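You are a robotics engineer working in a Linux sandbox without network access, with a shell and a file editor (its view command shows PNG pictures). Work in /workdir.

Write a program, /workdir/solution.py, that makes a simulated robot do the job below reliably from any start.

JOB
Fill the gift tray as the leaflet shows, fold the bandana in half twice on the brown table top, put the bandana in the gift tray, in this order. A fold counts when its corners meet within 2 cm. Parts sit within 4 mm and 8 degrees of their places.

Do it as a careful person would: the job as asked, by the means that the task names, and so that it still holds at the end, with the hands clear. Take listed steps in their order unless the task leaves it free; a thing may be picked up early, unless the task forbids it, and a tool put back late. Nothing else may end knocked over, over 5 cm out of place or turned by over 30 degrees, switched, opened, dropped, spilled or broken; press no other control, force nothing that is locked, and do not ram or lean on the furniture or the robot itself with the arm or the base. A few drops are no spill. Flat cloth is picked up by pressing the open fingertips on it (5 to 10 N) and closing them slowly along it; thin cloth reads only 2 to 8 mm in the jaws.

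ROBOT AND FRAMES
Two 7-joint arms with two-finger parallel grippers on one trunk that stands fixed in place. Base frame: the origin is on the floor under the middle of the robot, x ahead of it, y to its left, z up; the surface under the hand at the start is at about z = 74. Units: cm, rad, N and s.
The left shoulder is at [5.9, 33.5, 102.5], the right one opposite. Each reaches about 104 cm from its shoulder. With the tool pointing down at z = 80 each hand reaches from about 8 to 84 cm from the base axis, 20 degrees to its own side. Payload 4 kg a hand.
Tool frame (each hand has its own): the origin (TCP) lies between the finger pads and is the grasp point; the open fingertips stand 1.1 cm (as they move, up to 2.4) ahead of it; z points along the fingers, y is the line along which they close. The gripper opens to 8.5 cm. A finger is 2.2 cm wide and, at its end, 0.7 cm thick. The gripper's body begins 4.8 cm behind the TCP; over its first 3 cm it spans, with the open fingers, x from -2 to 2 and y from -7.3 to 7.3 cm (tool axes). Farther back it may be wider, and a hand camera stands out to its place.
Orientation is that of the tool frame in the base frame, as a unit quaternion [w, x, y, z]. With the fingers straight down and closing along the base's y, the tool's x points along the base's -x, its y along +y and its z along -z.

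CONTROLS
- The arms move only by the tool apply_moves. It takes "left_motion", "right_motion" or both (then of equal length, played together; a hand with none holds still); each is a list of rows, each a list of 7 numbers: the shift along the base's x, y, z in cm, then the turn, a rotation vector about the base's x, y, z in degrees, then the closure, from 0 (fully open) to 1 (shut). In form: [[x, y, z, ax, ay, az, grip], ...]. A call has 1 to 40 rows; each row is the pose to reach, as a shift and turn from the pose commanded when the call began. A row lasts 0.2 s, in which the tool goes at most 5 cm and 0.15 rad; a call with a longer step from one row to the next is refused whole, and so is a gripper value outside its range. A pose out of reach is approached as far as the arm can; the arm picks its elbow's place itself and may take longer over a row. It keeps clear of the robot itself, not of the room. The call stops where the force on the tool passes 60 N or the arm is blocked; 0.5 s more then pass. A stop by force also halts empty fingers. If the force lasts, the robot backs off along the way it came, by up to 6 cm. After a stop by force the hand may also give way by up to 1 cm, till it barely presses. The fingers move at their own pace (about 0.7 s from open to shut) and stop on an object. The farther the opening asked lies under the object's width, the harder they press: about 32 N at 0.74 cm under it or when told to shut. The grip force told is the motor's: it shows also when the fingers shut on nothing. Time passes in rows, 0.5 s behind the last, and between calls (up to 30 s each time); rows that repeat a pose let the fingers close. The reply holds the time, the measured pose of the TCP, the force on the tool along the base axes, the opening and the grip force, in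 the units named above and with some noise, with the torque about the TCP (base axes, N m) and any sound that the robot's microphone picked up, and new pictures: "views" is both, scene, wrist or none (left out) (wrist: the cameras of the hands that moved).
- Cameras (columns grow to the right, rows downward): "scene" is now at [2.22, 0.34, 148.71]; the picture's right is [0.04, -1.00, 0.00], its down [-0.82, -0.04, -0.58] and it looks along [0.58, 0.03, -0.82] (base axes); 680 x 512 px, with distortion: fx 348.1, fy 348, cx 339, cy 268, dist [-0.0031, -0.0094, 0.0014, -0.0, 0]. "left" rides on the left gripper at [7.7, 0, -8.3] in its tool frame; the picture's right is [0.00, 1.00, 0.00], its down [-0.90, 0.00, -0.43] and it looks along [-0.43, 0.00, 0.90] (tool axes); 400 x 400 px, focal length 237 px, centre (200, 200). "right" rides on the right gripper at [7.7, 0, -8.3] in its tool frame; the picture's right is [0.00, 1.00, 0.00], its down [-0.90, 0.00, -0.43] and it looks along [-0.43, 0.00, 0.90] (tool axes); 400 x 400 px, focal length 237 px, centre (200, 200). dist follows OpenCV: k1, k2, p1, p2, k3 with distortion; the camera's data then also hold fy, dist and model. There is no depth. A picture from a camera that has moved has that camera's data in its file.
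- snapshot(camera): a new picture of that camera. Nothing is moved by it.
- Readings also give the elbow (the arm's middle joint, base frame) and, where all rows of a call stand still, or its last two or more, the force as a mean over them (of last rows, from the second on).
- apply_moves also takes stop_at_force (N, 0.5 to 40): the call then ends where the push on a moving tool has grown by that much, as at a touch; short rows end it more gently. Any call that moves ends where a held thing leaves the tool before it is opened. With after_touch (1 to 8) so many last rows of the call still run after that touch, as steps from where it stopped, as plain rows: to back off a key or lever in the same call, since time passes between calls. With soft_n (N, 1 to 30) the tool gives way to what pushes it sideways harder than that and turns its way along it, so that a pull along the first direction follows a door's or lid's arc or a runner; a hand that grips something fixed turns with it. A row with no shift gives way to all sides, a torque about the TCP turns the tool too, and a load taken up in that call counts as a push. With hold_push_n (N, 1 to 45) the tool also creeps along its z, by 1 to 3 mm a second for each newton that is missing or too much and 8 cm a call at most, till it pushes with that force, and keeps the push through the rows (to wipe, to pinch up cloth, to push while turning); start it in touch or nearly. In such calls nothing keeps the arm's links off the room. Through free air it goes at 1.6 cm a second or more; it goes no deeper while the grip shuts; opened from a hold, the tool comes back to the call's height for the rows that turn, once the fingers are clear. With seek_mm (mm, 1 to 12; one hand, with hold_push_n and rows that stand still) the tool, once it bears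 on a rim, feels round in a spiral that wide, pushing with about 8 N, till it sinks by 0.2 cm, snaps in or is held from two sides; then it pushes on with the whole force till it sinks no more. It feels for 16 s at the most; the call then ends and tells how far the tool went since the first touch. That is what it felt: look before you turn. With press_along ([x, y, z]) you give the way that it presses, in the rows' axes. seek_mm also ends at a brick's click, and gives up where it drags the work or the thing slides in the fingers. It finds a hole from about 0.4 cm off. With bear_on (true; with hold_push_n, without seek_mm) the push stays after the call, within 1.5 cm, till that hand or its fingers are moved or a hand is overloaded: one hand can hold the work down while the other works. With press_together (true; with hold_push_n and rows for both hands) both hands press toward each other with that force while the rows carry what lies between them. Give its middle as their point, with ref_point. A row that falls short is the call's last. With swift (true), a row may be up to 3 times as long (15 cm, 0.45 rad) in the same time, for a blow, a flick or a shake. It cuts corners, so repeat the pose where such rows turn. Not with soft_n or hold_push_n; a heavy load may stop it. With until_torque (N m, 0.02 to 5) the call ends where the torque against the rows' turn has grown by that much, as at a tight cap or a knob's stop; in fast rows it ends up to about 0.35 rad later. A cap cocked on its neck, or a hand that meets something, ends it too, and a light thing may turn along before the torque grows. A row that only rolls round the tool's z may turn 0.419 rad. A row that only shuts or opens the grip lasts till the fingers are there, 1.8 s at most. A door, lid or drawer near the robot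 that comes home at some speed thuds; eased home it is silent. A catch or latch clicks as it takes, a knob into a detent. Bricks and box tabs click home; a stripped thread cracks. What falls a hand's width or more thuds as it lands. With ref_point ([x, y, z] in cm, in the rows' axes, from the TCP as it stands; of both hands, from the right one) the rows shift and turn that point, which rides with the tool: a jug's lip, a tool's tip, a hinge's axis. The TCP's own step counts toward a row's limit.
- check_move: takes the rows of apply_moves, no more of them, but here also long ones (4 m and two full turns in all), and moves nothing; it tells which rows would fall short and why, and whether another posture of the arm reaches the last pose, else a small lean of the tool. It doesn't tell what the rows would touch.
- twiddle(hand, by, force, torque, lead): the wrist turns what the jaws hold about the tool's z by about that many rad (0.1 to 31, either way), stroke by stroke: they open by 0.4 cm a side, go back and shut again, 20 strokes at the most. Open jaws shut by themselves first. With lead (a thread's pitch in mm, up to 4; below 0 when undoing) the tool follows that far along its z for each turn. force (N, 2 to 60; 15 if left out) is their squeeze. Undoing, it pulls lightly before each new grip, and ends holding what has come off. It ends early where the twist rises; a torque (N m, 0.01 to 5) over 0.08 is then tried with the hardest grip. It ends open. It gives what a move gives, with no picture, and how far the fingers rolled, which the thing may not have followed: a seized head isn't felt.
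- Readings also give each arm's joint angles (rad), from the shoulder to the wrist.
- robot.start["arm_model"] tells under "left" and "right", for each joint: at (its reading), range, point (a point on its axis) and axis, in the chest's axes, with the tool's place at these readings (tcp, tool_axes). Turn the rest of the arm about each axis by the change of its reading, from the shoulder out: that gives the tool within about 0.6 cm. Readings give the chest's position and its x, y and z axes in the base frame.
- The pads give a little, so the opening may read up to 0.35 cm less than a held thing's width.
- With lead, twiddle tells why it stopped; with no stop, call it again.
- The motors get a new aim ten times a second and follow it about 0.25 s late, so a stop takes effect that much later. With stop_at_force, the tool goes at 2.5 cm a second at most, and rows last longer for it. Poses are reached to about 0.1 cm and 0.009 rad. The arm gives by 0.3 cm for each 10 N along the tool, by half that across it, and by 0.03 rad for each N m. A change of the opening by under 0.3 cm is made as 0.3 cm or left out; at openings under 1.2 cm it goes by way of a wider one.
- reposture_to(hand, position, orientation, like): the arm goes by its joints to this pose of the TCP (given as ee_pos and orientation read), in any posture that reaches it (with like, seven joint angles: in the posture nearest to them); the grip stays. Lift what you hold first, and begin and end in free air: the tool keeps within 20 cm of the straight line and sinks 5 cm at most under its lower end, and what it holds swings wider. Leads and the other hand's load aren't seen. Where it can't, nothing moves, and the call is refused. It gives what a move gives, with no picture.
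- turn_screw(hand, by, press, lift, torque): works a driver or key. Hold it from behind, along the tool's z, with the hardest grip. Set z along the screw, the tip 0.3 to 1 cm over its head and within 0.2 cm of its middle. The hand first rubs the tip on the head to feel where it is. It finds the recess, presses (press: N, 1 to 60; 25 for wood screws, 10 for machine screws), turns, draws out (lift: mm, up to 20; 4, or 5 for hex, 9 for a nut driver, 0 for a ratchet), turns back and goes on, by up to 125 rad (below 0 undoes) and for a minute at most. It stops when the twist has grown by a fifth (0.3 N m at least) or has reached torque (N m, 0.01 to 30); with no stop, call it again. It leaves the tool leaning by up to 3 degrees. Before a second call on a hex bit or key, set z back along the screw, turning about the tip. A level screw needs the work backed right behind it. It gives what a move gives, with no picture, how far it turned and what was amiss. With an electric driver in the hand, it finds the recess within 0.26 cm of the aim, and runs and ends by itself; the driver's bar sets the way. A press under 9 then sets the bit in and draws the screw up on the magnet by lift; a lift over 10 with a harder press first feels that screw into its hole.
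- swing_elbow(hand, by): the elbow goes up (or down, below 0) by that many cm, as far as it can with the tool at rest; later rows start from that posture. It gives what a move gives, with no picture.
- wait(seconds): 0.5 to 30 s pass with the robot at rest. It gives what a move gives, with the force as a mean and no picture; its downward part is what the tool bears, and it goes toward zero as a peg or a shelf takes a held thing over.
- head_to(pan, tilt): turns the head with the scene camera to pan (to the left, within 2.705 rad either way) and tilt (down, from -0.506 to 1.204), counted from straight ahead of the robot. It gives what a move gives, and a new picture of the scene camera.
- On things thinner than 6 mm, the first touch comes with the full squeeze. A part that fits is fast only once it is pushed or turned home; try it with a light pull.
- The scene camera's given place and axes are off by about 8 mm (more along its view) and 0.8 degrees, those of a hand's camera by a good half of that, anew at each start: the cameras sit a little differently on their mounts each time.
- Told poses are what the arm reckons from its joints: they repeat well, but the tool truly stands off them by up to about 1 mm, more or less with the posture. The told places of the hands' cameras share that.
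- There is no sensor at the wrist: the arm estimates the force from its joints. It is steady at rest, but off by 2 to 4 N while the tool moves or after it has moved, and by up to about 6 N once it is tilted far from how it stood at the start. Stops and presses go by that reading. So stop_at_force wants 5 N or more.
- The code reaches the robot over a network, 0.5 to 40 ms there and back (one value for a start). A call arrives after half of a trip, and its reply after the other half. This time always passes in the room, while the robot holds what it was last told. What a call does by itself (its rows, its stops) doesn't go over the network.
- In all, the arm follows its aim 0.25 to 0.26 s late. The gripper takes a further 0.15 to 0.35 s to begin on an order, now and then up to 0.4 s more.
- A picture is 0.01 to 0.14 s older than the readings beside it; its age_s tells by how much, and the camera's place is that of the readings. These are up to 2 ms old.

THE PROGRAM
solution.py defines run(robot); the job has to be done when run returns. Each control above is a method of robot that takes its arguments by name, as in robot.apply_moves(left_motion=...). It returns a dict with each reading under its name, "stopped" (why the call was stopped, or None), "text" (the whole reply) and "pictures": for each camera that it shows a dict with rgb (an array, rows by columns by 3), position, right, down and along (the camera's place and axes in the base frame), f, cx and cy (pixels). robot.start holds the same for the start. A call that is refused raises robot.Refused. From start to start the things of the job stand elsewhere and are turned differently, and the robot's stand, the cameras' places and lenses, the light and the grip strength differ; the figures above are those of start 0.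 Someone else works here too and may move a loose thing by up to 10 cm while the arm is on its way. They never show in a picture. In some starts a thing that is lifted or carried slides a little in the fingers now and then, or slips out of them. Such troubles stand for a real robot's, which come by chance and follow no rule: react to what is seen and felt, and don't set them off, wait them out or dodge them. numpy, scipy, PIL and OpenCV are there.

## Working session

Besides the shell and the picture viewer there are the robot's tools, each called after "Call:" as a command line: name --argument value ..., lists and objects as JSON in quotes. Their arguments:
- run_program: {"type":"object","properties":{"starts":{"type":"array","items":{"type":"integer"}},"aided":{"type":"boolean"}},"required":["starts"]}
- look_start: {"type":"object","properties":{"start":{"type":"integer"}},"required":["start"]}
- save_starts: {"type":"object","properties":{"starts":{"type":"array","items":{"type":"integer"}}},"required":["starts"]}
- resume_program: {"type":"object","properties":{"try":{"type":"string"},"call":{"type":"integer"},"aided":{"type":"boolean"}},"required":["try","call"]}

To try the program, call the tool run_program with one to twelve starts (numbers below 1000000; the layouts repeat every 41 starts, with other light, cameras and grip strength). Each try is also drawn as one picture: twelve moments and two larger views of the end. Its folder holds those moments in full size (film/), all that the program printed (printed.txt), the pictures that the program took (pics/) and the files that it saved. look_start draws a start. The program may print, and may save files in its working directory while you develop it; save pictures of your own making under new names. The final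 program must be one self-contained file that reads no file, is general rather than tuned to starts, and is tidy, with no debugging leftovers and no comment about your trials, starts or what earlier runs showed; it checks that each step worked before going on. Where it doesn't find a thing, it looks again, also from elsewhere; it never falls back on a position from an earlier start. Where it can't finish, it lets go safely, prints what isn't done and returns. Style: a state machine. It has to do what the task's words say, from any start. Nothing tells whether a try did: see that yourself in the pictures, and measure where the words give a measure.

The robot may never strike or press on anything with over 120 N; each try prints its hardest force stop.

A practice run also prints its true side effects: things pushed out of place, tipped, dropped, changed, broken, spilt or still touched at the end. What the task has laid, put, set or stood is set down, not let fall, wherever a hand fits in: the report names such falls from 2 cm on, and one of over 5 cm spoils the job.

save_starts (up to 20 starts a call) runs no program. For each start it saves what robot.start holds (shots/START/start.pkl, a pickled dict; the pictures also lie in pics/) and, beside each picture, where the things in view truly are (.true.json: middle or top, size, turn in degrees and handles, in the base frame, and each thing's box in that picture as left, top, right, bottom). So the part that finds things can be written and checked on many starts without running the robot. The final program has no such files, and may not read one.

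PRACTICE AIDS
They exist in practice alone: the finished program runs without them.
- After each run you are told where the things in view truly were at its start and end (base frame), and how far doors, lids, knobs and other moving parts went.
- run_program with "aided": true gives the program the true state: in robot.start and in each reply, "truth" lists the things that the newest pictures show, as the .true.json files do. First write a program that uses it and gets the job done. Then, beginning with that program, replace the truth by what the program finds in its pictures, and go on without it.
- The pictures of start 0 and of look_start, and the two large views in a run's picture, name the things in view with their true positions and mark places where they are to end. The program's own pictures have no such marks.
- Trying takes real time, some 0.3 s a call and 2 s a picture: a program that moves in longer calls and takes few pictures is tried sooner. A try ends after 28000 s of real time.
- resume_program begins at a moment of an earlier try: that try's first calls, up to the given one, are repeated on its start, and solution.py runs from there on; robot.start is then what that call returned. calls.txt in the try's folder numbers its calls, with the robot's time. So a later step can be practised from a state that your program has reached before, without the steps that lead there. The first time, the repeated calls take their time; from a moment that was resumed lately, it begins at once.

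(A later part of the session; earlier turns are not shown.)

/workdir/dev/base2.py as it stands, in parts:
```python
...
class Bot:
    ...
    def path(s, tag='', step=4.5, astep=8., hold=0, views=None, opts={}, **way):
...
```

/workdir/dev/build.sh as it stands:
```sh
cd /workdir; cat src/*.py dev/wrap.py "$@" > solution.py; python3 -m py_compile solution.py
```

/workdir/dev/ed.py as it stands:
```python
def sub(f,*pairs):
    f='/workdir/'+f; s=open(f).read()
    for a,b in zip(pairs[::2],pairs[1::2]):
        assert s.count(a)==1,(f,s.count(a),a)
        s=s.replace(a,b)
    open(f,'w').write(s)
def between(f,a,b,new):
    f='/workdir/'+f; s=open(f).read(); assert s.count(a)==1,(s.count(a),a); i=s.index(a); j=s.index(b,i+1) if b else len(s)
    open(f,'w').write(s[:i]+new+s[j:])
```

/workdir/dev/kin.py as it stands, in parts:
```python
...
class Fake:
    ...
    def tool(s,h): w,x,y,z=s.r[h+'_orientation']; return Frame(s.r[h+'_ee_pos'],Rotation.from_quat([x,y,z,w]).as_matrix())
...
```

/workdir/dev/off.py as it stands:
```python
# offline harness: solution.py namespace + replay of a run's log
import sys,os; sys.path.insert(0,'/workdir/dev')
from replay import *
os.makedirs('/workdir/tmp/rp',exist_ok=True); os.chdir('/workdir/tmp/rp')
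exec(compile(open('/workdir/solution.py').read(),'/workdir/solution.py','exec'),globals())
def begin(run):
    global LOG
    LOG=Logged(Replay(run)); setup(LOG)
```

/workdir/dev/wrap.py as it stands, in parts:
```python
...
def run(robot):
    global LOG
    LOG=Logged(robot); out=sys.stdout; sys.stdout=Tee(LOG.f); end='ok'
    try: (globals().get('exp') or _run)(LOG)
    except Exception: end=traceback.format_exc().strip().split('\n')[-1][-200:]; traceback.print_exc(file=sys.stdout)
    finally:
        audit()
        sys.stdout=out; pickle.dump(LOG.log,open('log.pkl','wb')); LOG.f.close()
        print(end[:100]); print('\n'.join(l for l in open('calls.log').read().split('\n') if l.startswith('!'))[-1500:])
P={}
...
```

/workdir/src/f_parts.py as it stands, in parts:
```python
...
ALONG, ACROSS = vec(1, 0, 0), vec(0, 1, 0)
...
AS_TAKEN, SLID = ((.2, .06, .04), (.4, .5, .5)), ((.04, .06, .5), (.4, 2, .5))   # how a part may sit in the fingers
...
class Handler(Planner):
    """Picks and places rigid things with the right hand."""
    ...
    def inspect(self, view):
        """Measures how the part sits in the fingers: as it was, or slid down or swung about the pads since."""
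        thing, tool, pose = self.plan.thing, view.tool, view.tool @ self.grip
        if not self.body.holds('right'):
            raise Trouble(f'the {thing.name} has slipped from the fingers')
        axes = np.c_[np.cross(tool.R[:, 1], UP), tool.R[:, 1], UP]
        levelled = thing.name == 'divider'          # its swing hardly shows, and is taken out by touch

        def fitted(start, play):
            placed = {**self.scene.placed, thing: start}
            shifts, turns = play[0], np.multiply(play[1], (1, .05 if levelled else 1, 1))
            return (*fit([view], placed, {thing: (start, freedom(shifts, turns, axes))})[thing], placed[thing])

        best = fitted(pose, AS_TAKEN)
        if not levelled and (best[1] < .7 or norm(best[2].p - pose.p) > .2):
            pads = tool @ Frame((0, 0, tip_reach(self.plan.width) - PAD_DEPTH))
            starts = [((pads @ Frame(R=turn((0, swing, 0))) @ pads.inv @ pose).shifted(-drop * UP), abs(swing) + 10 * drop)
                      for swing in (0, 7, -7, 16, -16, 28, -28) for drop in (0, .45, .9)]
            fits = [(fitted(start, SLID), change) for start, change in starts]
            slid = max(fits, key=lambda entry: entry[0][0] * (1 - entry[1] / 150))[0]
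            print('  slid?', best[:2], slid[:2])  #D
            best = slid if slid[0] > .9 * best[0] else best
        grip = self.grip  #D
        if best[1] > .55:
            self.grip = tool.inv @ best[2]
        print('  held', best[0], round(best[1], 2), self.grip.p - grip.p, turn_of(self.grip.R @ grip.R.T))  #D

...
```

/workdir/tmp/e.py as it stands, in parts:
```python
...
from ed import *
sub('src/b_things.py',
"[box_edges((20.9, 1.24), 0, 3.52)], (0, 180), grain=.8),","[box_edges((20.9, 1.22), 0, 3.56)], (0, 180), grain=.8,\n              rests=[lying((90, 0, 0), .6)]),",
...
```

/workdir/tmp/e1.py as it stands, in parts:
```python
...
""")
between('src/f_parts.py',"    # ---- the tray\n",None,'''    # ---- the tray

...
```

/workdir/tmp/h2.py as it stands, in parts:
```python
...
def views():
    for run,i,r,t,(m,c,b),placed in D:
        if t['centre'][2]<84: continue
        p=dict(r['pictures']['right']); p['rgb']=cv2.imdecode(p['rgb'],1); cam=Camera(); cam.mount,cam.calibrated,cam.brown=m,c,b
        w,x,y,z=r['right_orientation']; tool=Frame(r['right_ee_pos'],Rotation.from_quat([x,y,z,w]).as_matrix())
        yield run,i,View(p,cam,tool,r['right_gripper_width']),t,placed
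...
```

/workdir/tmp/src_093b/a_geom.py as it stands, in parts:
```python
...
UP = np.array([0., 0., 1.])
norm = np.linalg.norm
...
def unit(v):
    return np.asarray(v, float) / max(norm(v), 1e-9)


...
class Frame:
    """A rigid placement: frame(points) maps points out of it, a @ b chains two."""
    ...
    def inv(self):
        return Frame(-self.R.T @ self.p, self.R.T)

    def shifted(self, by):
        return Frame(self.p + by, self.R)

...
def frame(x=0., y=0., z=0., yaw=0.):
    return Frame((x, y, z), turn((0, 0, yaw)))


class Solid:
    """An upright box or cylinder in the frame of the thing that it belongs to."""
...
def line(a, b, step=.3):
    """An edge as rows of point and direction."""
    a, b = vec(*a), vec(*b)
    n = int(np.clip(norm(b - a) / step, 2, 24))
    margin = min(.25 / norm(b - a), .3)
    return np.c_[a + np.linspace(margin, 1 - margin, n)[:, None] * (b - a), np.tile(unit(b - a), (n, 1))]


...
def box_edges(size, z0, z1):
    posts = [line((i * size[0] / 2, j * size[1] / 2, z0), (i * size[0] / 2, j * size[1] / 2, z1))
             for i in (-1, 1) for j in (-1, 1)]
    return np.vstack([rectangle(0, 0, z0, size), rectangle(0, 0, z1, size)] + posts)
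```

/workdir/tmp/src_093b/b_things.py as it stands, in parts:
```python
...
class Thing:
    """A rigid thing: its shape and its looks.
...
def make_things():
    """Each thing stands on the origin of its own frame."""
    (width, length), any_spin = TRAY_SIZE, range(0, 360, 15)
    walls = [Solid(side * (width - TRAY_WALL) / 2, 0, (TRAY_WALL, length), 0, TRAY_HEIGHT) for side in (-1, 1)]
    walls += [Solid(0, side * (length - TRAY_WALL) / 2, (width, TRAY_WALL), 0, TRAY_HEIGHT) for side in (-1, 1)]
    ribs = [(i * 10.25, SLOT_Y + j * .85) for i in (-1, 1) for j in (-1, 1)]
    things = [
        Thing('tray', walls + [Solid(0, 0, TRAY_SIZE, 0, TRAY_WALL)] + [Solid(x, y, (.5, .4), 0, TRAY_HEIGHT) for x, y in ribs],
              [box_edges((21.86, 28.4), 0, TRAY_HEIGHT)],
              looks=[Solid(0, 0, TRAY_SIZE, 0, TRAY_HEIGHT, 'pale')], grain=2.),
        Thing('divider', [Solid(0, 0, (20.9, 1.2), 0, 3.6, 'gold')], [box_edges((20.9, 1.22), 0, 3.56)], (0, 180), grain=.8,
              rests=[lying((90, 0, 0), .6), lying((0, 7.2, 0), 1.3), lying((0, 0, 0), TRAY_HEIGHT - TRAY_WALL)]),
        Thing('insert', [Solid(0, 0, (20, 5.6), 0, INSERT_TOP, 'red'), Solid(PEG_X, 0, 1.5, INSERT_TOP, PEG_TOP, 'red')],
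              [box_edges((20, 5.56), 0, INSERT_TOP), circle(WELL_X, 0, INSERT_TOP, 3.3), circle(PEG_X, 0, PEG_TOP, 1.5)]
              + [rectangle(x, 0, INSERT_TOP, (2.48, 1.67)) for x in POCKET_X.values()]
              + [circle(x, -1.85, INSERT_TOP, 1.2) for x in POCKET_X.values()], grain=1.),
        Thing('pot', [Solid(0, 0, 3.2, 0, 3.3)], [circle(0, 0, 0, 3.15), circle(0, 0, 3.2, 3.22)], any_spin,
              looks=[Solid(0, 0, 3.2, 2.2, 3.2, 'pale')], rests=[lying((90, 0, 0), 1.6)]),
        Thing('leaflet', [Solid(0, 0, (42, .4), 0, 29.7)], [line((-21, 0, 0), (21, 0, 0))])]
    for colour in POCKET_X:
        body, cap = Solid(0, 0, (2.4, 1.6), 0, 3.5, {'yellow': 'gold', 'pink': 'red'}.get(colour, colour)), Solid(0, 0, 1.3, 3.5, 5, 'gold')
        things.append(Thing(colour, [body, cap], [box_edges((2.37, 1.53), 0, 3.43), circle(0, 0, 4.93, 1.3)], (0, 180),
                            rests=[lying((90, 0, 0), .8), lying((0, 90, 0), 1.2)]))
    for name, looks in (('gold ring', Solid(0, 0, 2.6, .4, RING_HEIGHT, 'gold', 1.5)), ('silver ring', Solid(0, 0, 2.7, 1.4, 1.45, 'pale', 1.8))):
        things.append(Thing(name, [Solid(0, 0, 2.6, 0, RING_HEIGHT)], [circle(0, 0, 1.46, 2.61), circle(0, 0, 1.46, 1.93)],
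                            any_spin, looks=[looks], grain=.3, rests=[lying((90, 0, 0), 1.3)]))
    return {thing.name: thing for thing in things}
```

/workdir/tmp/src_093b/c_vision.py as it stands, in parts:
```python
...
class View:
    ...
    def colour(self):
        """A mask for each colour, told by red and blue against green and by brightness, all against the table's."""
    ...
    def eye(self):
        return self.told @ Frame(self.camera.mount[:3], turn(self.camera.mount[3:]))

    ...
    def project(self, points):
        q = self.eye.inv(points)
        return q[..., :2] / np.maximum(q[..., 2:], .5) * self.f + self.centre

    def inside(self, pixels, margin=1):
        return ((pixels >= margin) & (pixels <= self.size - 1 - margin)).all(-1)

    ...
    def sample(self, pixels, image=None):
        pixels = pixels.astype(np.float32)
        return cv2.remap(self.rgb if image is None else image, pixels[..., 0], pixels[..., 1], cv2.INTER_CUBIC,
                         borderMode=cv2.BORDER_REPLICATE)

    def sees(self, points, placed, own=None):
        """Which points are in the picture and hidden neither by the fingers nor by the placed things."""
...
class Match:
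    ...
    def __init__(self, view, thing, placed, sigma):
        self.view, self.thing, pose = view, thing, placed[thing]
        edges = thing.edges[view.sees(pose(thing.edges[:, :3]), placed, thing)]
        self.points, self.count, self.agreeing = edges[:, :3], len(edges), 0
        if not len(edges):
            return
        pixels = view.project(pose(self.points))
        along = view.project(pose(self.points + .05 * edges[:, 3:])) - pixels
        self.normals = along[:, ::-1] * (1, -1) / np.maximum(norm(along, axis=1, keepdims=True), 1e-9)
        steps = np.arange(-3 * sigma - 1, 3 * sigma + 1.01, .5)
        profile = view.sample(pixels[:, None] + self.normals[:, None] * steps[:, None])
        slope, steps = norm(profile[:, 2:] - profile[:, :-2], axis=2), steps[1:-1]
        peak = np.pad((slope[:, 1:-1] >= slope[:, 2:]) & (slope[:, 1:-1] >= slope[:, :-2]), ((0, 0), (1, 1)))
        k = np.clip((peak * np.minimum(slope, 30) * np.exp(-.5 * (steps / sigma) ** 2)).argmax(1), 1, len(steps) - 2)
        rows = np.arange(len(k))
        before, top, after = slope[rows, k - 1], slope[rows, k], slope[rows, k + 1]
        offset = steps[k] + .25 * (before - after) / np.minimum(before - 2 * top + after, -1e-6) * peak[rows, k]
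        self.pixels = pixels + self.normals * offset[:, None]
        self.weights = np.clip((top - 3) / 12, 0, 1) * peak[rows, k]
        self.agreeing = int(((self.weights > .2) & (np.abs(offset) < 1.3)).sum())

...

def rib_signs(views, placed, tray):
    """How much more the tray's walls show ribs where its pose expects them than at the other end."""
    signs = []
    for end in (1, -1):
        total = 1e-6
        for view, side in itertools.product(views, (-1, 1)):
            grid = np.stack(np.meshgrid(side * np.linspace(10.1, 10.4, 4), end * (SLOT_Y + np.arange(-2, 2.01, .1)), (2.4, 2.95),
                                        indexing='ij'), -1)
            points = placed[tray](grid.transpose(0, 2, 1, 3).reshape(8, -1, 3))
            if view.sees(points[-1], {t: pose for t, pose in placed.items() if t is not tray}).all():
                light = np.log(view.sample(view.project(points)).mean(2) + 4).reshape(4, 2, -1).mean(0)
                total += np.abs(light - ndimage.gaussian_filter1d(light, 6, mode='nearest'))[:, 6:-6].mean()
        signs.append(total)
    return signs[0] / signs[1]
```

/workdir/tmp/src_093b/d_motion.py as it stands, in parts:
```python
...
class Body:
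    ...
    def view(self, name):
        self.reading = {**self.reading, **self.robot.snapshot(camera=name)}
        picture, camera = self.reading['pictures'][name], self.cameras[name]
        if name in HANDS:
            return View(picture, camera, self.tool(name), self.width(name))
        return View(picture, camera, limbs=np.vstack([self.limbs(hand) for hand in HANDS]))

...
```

View /workdir/tmp/m.png

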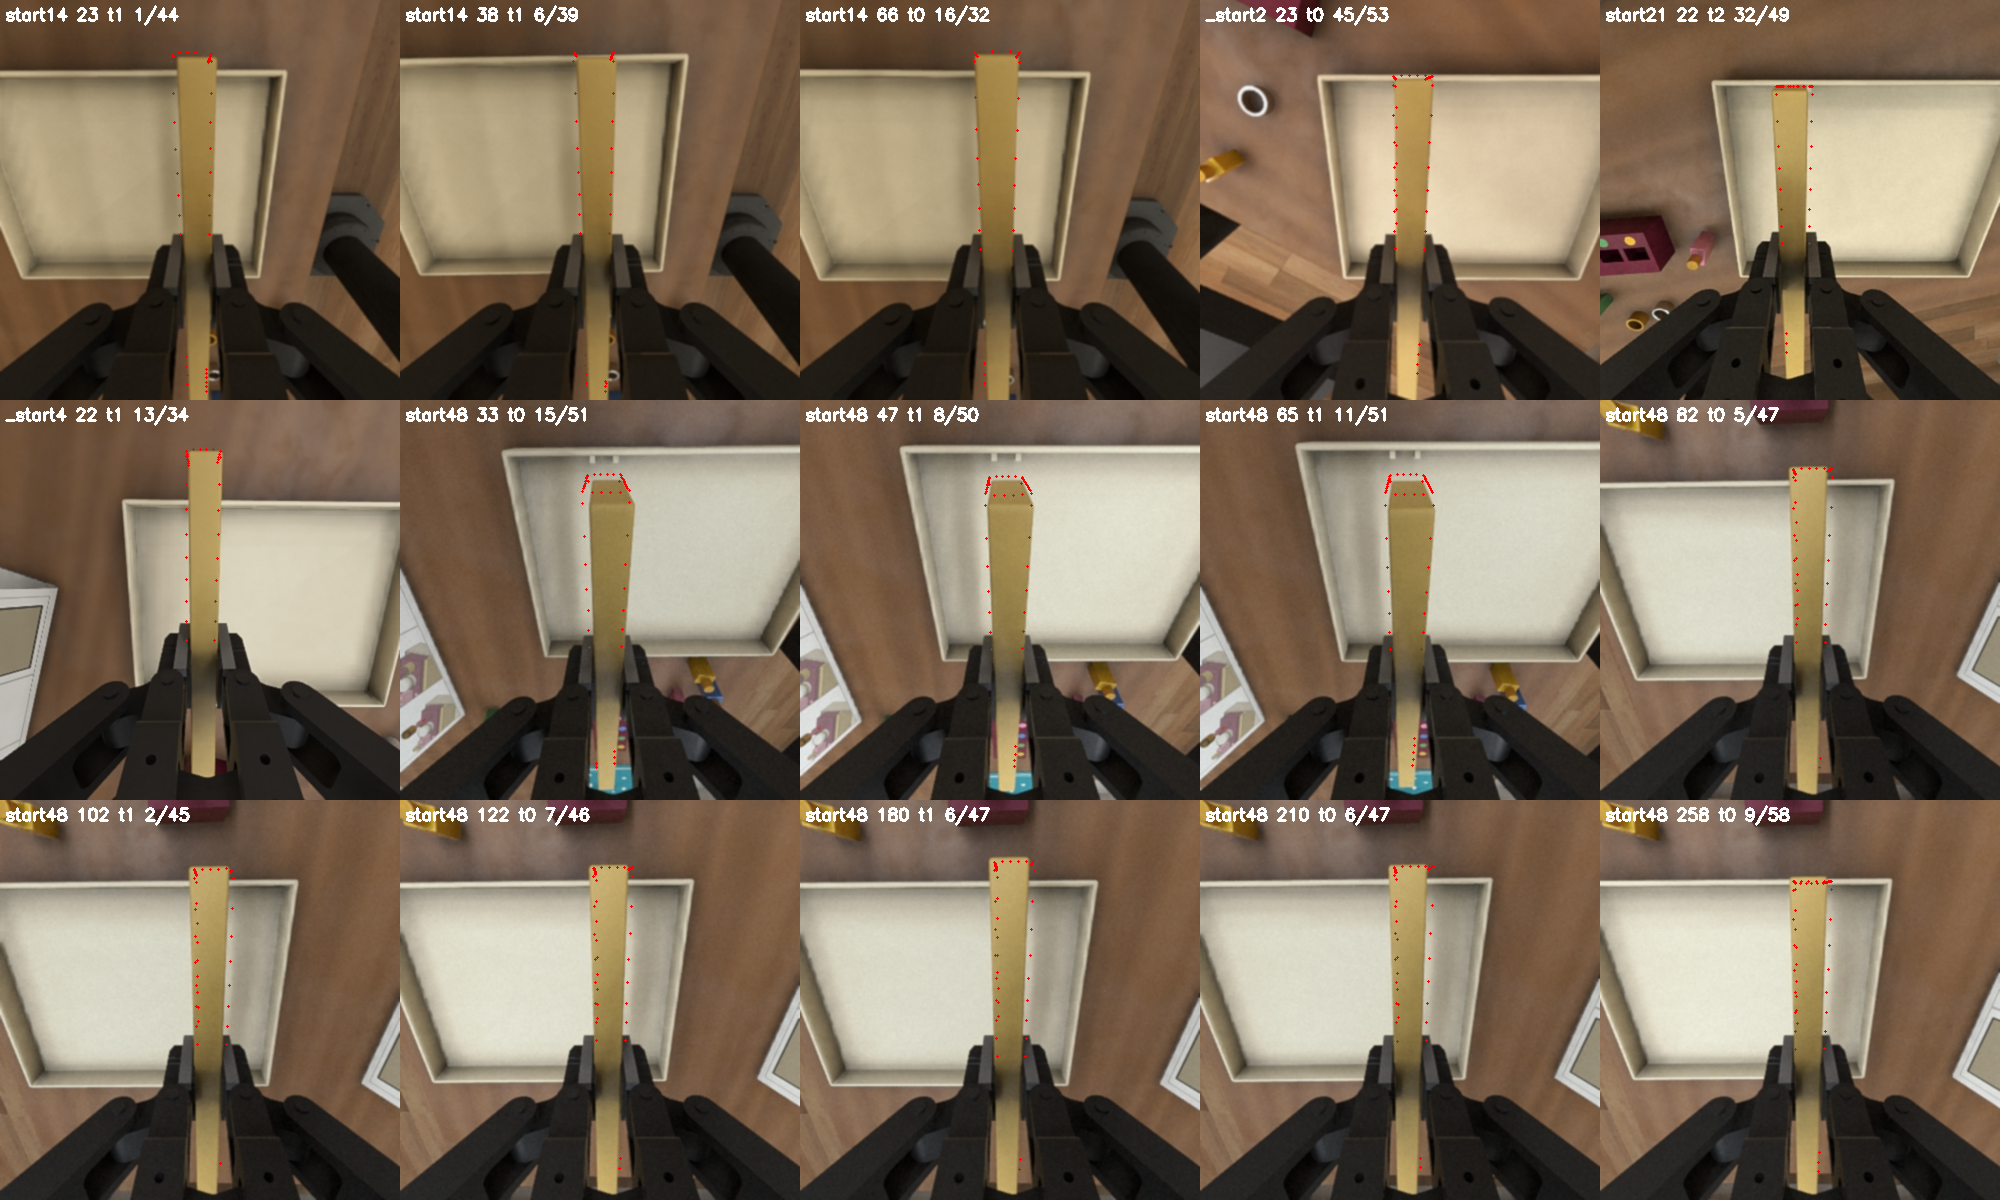

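```bash
cd /workdir && cat > tmp/h3.py <<'E'
import sys; sys.path.insert(0,'/workdir/tmp')
from h2 import *
T=make_things(); th=T['divider']
class B: 
    def holds(s,h): return True
class S: placed={}
class Pl: thing=th; width=1.2
rng=np.random.default_rng(1); bad=0;N=0
import io,contextlib
for run,i,v,t,placed in views():
    if t['tilt']>3: continue
    pose=frame(*t['centre'],t['yaw']).shifted(-1.8*UP)
    # square it to the fingers
    g=v.tool.inv@pose; y=np.sign(g.R[1,1])*ACROSS; x=unit(g.R[:,0]*(1,0,1)); g=Frame(g.p*(1,0,1),np.c_[x,y,np.cross(x,y)])
    res=[]
    for dx in (-.7,-.35,0,.35,.7):
        H=Handler.__new__(Handler); H.body=B(); H.scene=S(); H.plan=Pl(); H.grip=g@frame(dx,rng.normal()*.03,0,rng.normal()*.2)
        b=io.StringIO()
        with contextlib.redirect_stdout(b): H.inspect(v)
        e=g.inv@H.grip; res.append((e.p[0],e.p[1],float(b.getvalue().split('held')[1].split()[1])))
    res=np.array(res); N+=5; bad+=(np.abs(res[:,0]-np.median(res[:,0]))>.07).sum()
    if np.ptp(res[:,0])>.1 or res[:,2].min()<.7: print(run,i,res[:,0],res[:,2])
print(bad,N)
E
python3 tmp/h3.py | tail -32
```

```text
093_start48 37 [-0.34 -0.33 -0.33  0.47  0.72] [0.82 0.88 0.84 0.82 0.78]
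093_start48 47 [-0.37 -0.23 -0.23  0.34  0.77] [0.73 0.89 0.89 0.56 0.63]
093_start48 57 [-0.28 -0.28 -0.28  0.35  0.74] [0.89 0.89 0.89 0.49 0.73]
093_start48 65 [-0.33 -0.33 -0.32  0.31  0.78] [0.89 0.89 0.89 0.65 0.71]
093_start48 78 [-0.7  -0.35  0.04  0.35  0.7 ] [0.52 0.52 0.69 0.49 0.54]
093_start48 82 [-0.7  -0.35  0.04  0.13  0.72] [0.52 0.47 0.77 0.62 0.55]
093_start48 92 [-0.7  -0.49  0.    0.13  0.7 ] [0.42 0.56 0.54 0.56 0.4 ]
093_start48 102 [-0.7  -0.5  -0.22  0.07  0.7 ] [0.36 0.58 0.73 0.67 0.5 ]
093_start48 122 [-0.7  -0.35  0.06  0.35  0.7 ] [0.52 0.44 0.76 0.5  0.52]
093_start48 126 [-0.7  -0.35 -0.23  0.23  0.7 ] [0.49 0.53 0.59 0.62 0.51]
093_start48 136 [-0.7  -0.35 -0.14  0.08  0.7 ] [0.4  0.54 0.56 0.72 0.51]
093_start48 146 [-0.52 -0.35 -0.33  0.1   0.7 ] [0.58 0.48 0.6  0.67 0.53]
093_start48 166 [-0.7  -0.35 -0.12  0.35  0.7 ] [0.53 0.49 0.68 0.54 0.51]
093_start48 170 [-0.7  -0.56  0.03  0.17  0.81] [0.5  0.65 0.78 0.57 0.62]
093_start48 180 [-0.73 -0.48  0.1   0.1   0.7 ] [0.61 0.75 0.74 0.72 0.47]
093_start48 190 [-0.7  -0.51 -0.21  0.1   0.7 ] [0.43 0.6  0.57 0.65 0.51]
093_start48 210 [-0.7  -0.41  0.04  0.35  0.7 ] [0.48 0.58 0.78 0.54 0.55]
093_start48 214 [-0.7  -0.35 -0.18  0.1   0.7 ] [0.45 0.45 0.65 0.72 0.52]
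093_start48 224 [-0.7  -0.35  0.03  0.35  0.7 ] [0.4  0.45 0.74 0.47 0.47]
093_start48 234 [-0.61 -0.35  0.04  0.35  0.7 ] [0.57 0.49 0.69 0.46 0.49]
093_start48 254 [-0.55 -0.35 -0.06  0.26  0.7 ] [0.63 0.41 0.63 0.66 0.47]
093_start48 258 [-0.53 -0.35  0.05  0.2   0.7 ] [0.65 0.53 0.57 0.7  0.5 ]
093_start48 268 [-0.7  -0.35  0.02  0.13  0.7 ] [0.44 0.4  0.82 0.8  0.52]
093_start48 278 [-0.7  -0.35  0.06  0.15  0.7 ] [0.44 0.54 0.76 0.85 0.5 ]
093_start55 23 [-0.7  -0.35  0.11  0.27  0.7 ] [0.47 0.51 0.98 0.98 0.49]
093_start55 27 [-0.7  -0.01  0.07  0.13  0.7 ] [0.53 0.8  0.88 0.9  0.49]
093_start55 37 [-0.7  -0.35  0.08  0.34  0.7 ] [0.51 0.45 0.96 0.69 0.49]
093_start57 32 [-0.7  -0.35  0.13  0.57  0.95] [0.95 0.63 0.79 0.62 0.78]
093_start57 36 [-0.7  -0.35  0.16  0.41  0.97] [0.87 0.74 0.82 0.62 0.84]
093_start62 22 [-0.7  -0.37  0.01  0.35  0.7 ] [0.65 0.63 0.88 0.47 0.53]
093_start62 26 [-0.64 -0.35  0.02  0.35  0.7 ] [0.63 0.53 0.86 0.53 0.52]
162 220
```

```bash
cd /workdir && python3 - <<'E'
import sys; sys.path.insert(0,'dev')
from ed import *
sub('src/c_vision.py','''        edges = thing.edges[view.sees(pose(thing.edges[:, :3]), placed, thing)]
''','''        rays = thing.edges[:, :3] - pose.inv(view.eye.p)
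        end_on = np.abs((rays * thing.edges[:, 3:]).sum(1)) > .95 * norm(rays, axis=1)
        edges = thing.edges[view.sees(pose(thing.edges[:, :3]), placed, thing) & ~end_on]
''')
sub('src/b_things.py','''        Thing('divider', [Solid(0, 0, (20.9, 1.2), 0, 3.6, 'gold')], [box_edges((20.9, 1.22), 0, 3.56)], (0, 180), grain=.8,
''','''        Thing('divider', [Solid(0, 0, (20.9, 1.2), 0, 3.6, 'gold')],
              [box_edges((20.9, 1.22), 0, 3.56)] + [line((x, -.61, z), (x, .61, z), .15) for x in (-10.45, 10.45) for z in (0, 3.56)], (0, 180), grain=.8,
''')
sub('src/f_parts.py','''        best = fitted(pose, AS_TAKEN)
        if not levelled and (best[1] < .7 or norm(best[2].p - pose.p) > .2):
''','''        best = fitted(pose, AS_TAKEN)
        if levelled:
            fits = [(fitted(pose @ frame(along), AS_TAKEN), abs(along)) for along in np.linspace(-1, 1, 11)]
            best = max(fits, key=lambda entry: entry[0][0] - 2 * entry[1])[0]
        elif best[1] < .7 or norm(best[2].p - pose.p) > .2:
''')
E
sh dev/build.sh; python3 tmp/h3.py | tail -32
```

```text
093_start48 33 [-1.09  0.62  0.82  0.82  0.62] [0.73 0.9  0.91 0.96 0.91]
093_start48 37 [0.23 0.7  0.7  0.7  0.7 ] [0.89 0.88 0.88 0.88 0.88]
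093_start48 47 [0.34 0.78 0.78 0.78 0.78] [0.76 0.94 0.92 0.94 0.94]
093_start48 57 [-0.29  0.75  0.75  0.75  0.75] [0.76 0.88 0.88 0.88 0.88]
093_start48 65 [0.31 0.31 0.78 0.31 0.31] [0.86 0.86 0.85 0.88 0.86]
093_start48 78 [0.04 0.04 0.04 0.04 0.98] [1.   1.   1.   0.97 0.94]
093_start48 82 [0.04 0.04 0.04 0.04 1.15] [1.   1.   1.   1.   0.89]
093_start48 102 [0.07 0.07 0.07 1.51 1.17] [1.   1.   1.   0.89 0.94]
093_start48 122 [0.06 0.06 0.06 1.12 1.12] [1.   1.   1.   0.94 0.94]
093_start48 126 [0.12 0.12 0.12 1.07 1.07] [1.   1.   1.   0.94 0.94]
093_start48 136 [0.08 0.08 0.08 1.11 1.11] [1.   1.   1.   0.94 0.94]
093_start48 146 [0.1  0.1  0.1  0.1  1.09] [1.   1.   1.   0.93 0.94]
093_start48 166 [0.1  0.1  0.1  0.97 0.97] [1.   1.   1.   0.97 0.97]
093_start48 170 [0.04 0.04 0.04 0.04 0.81] [1.   1.   1.   1.   0.94]
093_start48 180 [0.1  0.1  0.1  0.1  0.91] [1.   0.94 1.   1.   0.94]
093_start48 190 [0.09 0.09 0.09 0.09 1.2 ] [0.79 1.   0.97 1.   0.97]
093_start48 210 [0.04 0.04 0.04 0.04 1.08] [1.   1.   1.   1.   0.89]
093_start48 224 [0.03 0.03 0.03 1.04 1.04] [1.   1.   1.   0.94 0.94]
093_start48 234 [0.04 0.04 0.04 0.04 1.36] [1.   1.   1.   1.   0.91]
093_start48 258 [0.12 0.12 0.12 0.12 1.45] [0.97 0.97 0.97 0.97 0.91]
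093_start48 268 [0.02 0.12 0.12 0.12 1.36] [0.97 1.   1.   1.   0.92]
33 220
```

```bash
cd /workdir && python3 - <<'E'
import sys; sys.path.insert(0,'dev')
from ed import *
sub('src/f_parts.py','''        best = fitted(pose, AS_TAKEN)
        if levelled:
            fits = [(fitted(pose @ frame(along), AS_TAKEN), abs(along)) for along in np.linspace(-1, 1, 11)]
            best = max(fits, key=lambda entry: entry[0][0] - 2 * entry[1])[0]
        elif best[1] < .7 or norm(best[2].p - pose.p) > .2:
''','''        best = fitted(pose @ frame(divider_slip(view, pose)) if levelled else pose, AS_TAKEN)
        if not levelled and (best[1] < .7 or norm(best[2].p - pose.p) > .2):
''')
sub('src/c_vision.py','''def rib_signs(''','''def divider_slip(view, pose):
    """How far the held divider is off this pose along itself, by where its gold ends under the camera."""
    end, steps = np.sign(pose.inv(view.eye.p)[0]), np.arange(-1.6, 1.61, .04)
    pixels = view.project(pose([[(end * (10.45 + step), 0, z) for step in steps] for z in (0, 3.56)]))
    gold = view.sample(pixels, view.colour['gold'].astype(np.float32)).min(0)
    last = np.argmax(np.cumsum(gold - .5))
    return end * steps[last] if 5 < last < len(steps) - 5 and view.inside(pixels[:, last + 4]).all() else 0.


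def rib_signs(''')
E
sh dev/build.sh; sed -i 's/if np.ptp(res\[:,0\])>.1 or res\[:,2\].min()<.7: print/print/' tmp/h3.py; python3 tmp/h3.py | awk 'NR<20 || NR>36'
```

```text
092_start14 23 [-0.13 -0.13 -0.13 -0.13 -0.13] [1. 1. 1. 1. 1.]
092_start14 27 [-0.07 -0.07 -0.07 -0.07 -0.07] [0.97 0.97 0.97 0.97 0.97]
092_start14 38 [-0.09 -0.09 -0.09 -0.09 -0.09] [0.97 0.97 0.97 0.97 0.97]
092_start14 62 [-0.11 -0.11 -0.11 -0.11 -0.11] [0.84 0.97 0.97 0.97 0.97]
092_start14 66 [-0.08 -0.08 -0.08 -0.08 -0.08] [0.97 0.94 0.97 0.94 0.97]
092_start14 76 [-0.13 -0.13 -0.13 -0.13 -0.13] [1. 1. 1. 1. 1.]
092_start2 23 [-0.06 -0.06 -0.06 -0.06 -0.06] [0.94 0.88 0.94 0.96 0.88]
092_start2 27 [-0.02 -0.02 -0.02 -0.02 -0.02] [0.95 0.95 0.95 0.95 0.98]
092_start21 22 [-0.14  0.04 -0.14  0.04  0.04] [0.82 0.96 0.84 0.96 0.96]
092_start21 26 [-0.01 -0.01 -0.01 -0.01 -0.01] [0.96 0.98 0.98 0.96 1.  ]
092_start4 22 [0.06 0.06 0.06 0.06 0.06] [1. 1. 1. 1. 1.]
092_start4 26 [0.04 0.04 0.04 0.04 0.04] [0.96 0.96 0.96 0.96 0.96]
093_start48 33 [-0.21 -0.29 -0.21 -0.21 -0.21] [0.74 0.77 0.74 0.79 0.79]
093_start48 37 [-0.22 -0.22 -0.22 -0.22 -0.22] [0.73 0.73 0.72 0.71 0.73]
093_start48 47 [-0.23 -0.12 -0.12 -0.12 -0.23] [0.71 0.73 0.73 0.73 0.69]
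093_start48 57 [-0.16 -0.16 -0.16 -0.16 -0.16] [0.73 0.73 0.73 0.73 0.73]
093_start48 65 [-0.22 -0.22 -0.33 -0.33 -0.22] [0.73 0.73 0.71 0.74 0.73]
093_start48 78 [0.04 0.04 0.04 0.04 0.04] [1.   1.   1.   0.97 1.  ]
093_start48 82 [0.04 0.04 0.04 0.04 0.04] [1. 1. 1. 1. 1.]
093_start48 278 [0.06 0.06 0.06 0.06 0.06] [0.82 1.   1.   0.82 1.  ]
093_start55 23 [0.1 0.1 0.1 0.1 0.1] [0.98 0.98 0.98 0.98 0.98]
093_start55 27 [0.05 0.05 0.05 0.05 0.05] [1. 1. 1. 1. 1.]
093_start55 37 [0.07 0.07 0.07 0.07 0.07] [0.79 0.79 0.74 0.79 0.79]
093_start57 32 [0.13 0.13 0.13 0.13 0.13] [1. 1. 1. 1. 1.]
093_start57 36 [0.15 0.15 0.15 0.15 0.15] [0.97 1.   1.   1.   1.  ]
093_start62 22 [-0.01 -0.01 -0.01 -0.01 -0.01] [0.76 0.76 0.76 0.74 0.76]
093_start62 26 [0.02 0.02 0.02 0.02 0.02] [0.95 0.95 1.   1.   1.  ]
7 220
```

```bash
cd /workdir && python3 - <<'E'
import sys; sys.path.insert(0,'dev')
from ed import *
sub('dev/wrap.py',"if l.startswith('!'))[-1500:])","if l.startswith('! END') or l.startswith('! GAVE'))[-400:])")
E
cat > dev/rep.sh <<'E'
# anomalies and probes of runs
for d in /workdir/runs/$1*; do echo "== $(basename $d) $(grep -E '^[0-9]+ ' $d/calls.log | tail -1 | cut -d' ' -f1-4)"; grep '^!' $d/calls.log | grep -vE '^! (sym|crease|draw|pinch at|hang|laid|seen0)' | cut -c3-130; done
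E
sh dev/build.sh && python3 -c "import ast;ast.parse(open('solution.py').read())"
```

```text
(no output)
```

Call:
run_program --starts '[103,47]' --aided true

```text
start 103: the program ran to its end; ended at 557 s after 321 calls; force stops 0; side effects: none; picture: runs/110_start103/film.png
truly, at the start (base frame, cm): gift tray middle [61.3, -56.4, 75.5], turned -19.0 degrees; divider bar middle [60.6, -5.7, 75.8], turned -4.0 degrees; velvet insert middle [65.2, -22.5, 77.3], turned 76.0 degrees; yellow miniature middle [77.8, -21.6, 76.5], turned 79.0 degrees; green miniature middle [56.2, -17.1, 76.5], turned 89.0 degrees; blue miniature middle [55.1, -10.2, 76.5], turned 134.0 degrees; pink miniature middle [60.5, -36.6, 76.5], turned 151.0 degrees; hand cream pot middle [42.3, -25.4, 75.6], turned 55.0 degrees; gold scarf ring middle [51.0, -19.7, 74.7], turned 124.0 degrees; silver scarf ring middle [51.7, -24.7, 74.7], turned 171.0 degrees; bandana middle [60.0, 14.0, 74.2], its own corners [[42.5, 28.7, 74.2], [44.8, -3.0, 74.1], [77.3, -1.6, 74.3], [75.4, 31.4, 74.1]], 94% lying open; brown table top top [75.5, -13.0, 74.0], turned -90.0 degrees; gift tray top [60.0, -60.0, 74.4], turned -19.0 degrees
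truly, at the end (base frame, cm): gift tray middle [62.1, -56.2, 75.5], turned -20.0 degrees; divider bar middle [64.5, -49.8, 76.2], turned -20.0 degrees; velvet insert middle [65.7, -45.9, 77.7], turned -21.0 degrees; yellow miniature middle [58.0, -43.0, 79.1], turned -21.0 degrees; green miniature middle [60.9, -44.1, 79.1], turned -21.0 degrees; blue miniature middle [63.7, -45.2, 79.1], turned 159.0 degrees; pink miniature middle [66.7, -46.3, 79.1], turned 160.0 degrees; hand cream pot middle [70.1, -47.6, 78.2], turned 46.0 degrees; gold scarf ring middle [73.4, -48.9, 78.9], turned 118.0 degrees; silver scarf ring middle [73.5, -48.9, 80.4], turned 171.0 degrees; bandana middle [60.7, -59.6, 74.8], its own corners [[55.8, -49.4, 74.7], [56.0, -49.3, 74.7], [56.1, -49.2, 74.5], [56.0, -49.3, 75.0]], 25% lying open; brown table top top [75.5, -13.0, 74.0], turned -90.0 degrees; gift tray top [60.8, -59.8, 74.4], turned -20.0 degrees
  return _methods._mean(a, axis=axis, dtype=dtype,
  ret = um.true_divide(
ok
! END insert -0.14 0.05 -0.00 | cloth 0.5 at -0.2 0.2 top 76.7 real 1045

start 47: the program ran to its end; ended at 598 s after 313 calls; force stops 0; side effects: none; picture: runs/110_start47/film.png
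truly, at the start (base frame, cm): gift tray middle [46.6, -37.0, 75.5], turned -1.0 degrees; divider bar middle [63.5, -8.4, 75.8], turned -95.0 degrees; velvet insert middle [74.1, -13.0, 77.3], turned 92.0 degrees; yellow miniature middle [48.3, -6.3, 76.5], turned -13.0 degrees; green miniature middle [37.8, 6.6, 76.5], turned -37.0 degrees; blue miniature middle [56.2, -19.3, 76.5], turned 51.0 degrees; pink miniature middle [56.2, -8.5, 76.5], turned 29.0 degrees; hand cream pot middle [58.0, 2.3, 75.6], turned -145.0 degrees; gold scarf ring middle [66.6, -24.9, 74.7], turned 102.0 degrees; silver scarf ring middle [48.9, -13.6, 74.7], turned 138.0 degrees; bandana middle [55.3, 28.9, 74.2], its own corners [[36.1, 41.3, 74.2], [42.3, 10.2, 74.1], [74.4, 15.6, 74.3], [68.5, 48.1, 74.1]], 94% lying open; brown table top top [70.5, -3.0, 74.0], turned -90.0 degrees; gift tray top [46.6, -40.8, 74.4], turned -1.0 degrees
truly, at the end (base frame, cm): gift tray middle [47.4, -36.7, 75.5], turned -2.0 degrees; divider bar middle [47.7, -29.9, 76.2], turned 178.0 degrees; velvet insert middle [47.7, -25.9, 77.7], turned -2.0 degrees; yellow miniature middle [39.5, -25.7, 79.1], turned -2.0 degrees; green miniature middle [42.6, -25.8, 79.1], turned -2.0 degrees; blue miniature middle [45.7, -25.8, 79.1], turned -2.0 degrees; pink miniature middle [48.7, -26.0, 79.1], turned -2.0 degrees; hand cream pot middle [52.4, -26.1, 78.2], turned -141.0 degrees; gold scarf ring middle [56.0, -26.2, 78.9], turned 94.0 degrees; silver scarf ring middle [56.0, -26.2, 80.4], turned 147.0 degrees; bandana middle [47.1, -40.5, 74.8], its own corners [[54.3, -49.1, 74.8], [54.8, -48.8, 74.6], [54.6, -48.9, 74.5], [54.4, -49.1, 75.0]], 25% lying open; brown table top top [70.5,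 -3.0, 74.0], turned -90.0 degrees; gift tray top [47.3, -40.5, 74.4], turned -2.0 degrees
ok
! END insert -0.08 -0.06 -0.00 | cloth 0.6 at -0.2 0.1 top 76.8 real 1090
```

```bash
cd /workdir; sh dev/rep.sh 110; grep -n "Warning\|Trouble\|Traceback" runs/110*/calls.log | head
```

```text
== 110_start103 321 repos t557.0 r1045
rim blue 0 1.76
rim blue 1 1.5
rim blue 2 1.6
rim blue 3 1.56
rim blue 4 1.43
rim blue 5 1.55
rim blue 6 1.55
set down blue [ 58. -29.  74.] 0.14
rim gold ring 0 1.13
seen1 pairs 0.4(0.4 0.0 0.2) 0.5(0.3 -0.2 0.3) top 75.0
seen2 0.9 al 0.3 -0.1 -0.5 0.2 sd 0.1 0.1 -0.2 -0.1 top 76.0
slid [ 61.82 -55.95] -19 [ 61.82 -55.95] -94 [ 0.16 -0.17]
seen2 0.5 al 0.1 -0.0 -0.0 -0.0 sd 0.1 -0.0 -0.1 -0.0 top 77.1
seen2 0.5 al 0.1 -0.0 -0.0 -0.0 sd 0.1 -0.0 -0.1 -0.0 top 76.7 0.0
slid [ 61.62 -55.85] -94 [ 61.82 -55.95] -19 [-0.11  0.02]
END insert -0.14 0.05 -0.00 | cloth 0.5 at -0.2 0.2 top 76.7 real 1045
== 110_start47 313 repos t598.3 r1091
rim divider 0 1.21
rim divider 1 1.7
rim divider 2 1.33
set down divider [43. -2. 74.] 0.59
seen1 pairs 0.5(0.3 -0.2 0.3) 0.5(0.5 0.0 0.2) top 75.2
seen2 1.2 al 0.1 0.6 -0.4 -0.2 sd -0.1 0.4 -0.1 -0.2 top 76.4
slid [ 47.62 -36.38] -3 [ 47.62 -36.38] 72 [0.05 0.34]
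seen2 0.7 al -0.2 0.2 0.1 -0.2 sd -0.1 0.2 0.1 -0.1 top 77.2
seen2 0.6 al -0.2 0.2 0.1 -0.1 sd -0.1 0.2 0.0 -0.1 top 76.8 0.0
slid [ 47.74 -36.19] 72 [ 47.62 -36.38] -3 [0.25 0.24]
END insert -0.08 -0.06 -0.00 | cloth 0.6 at -0.2 0.1 top 76.8 real 1090
```

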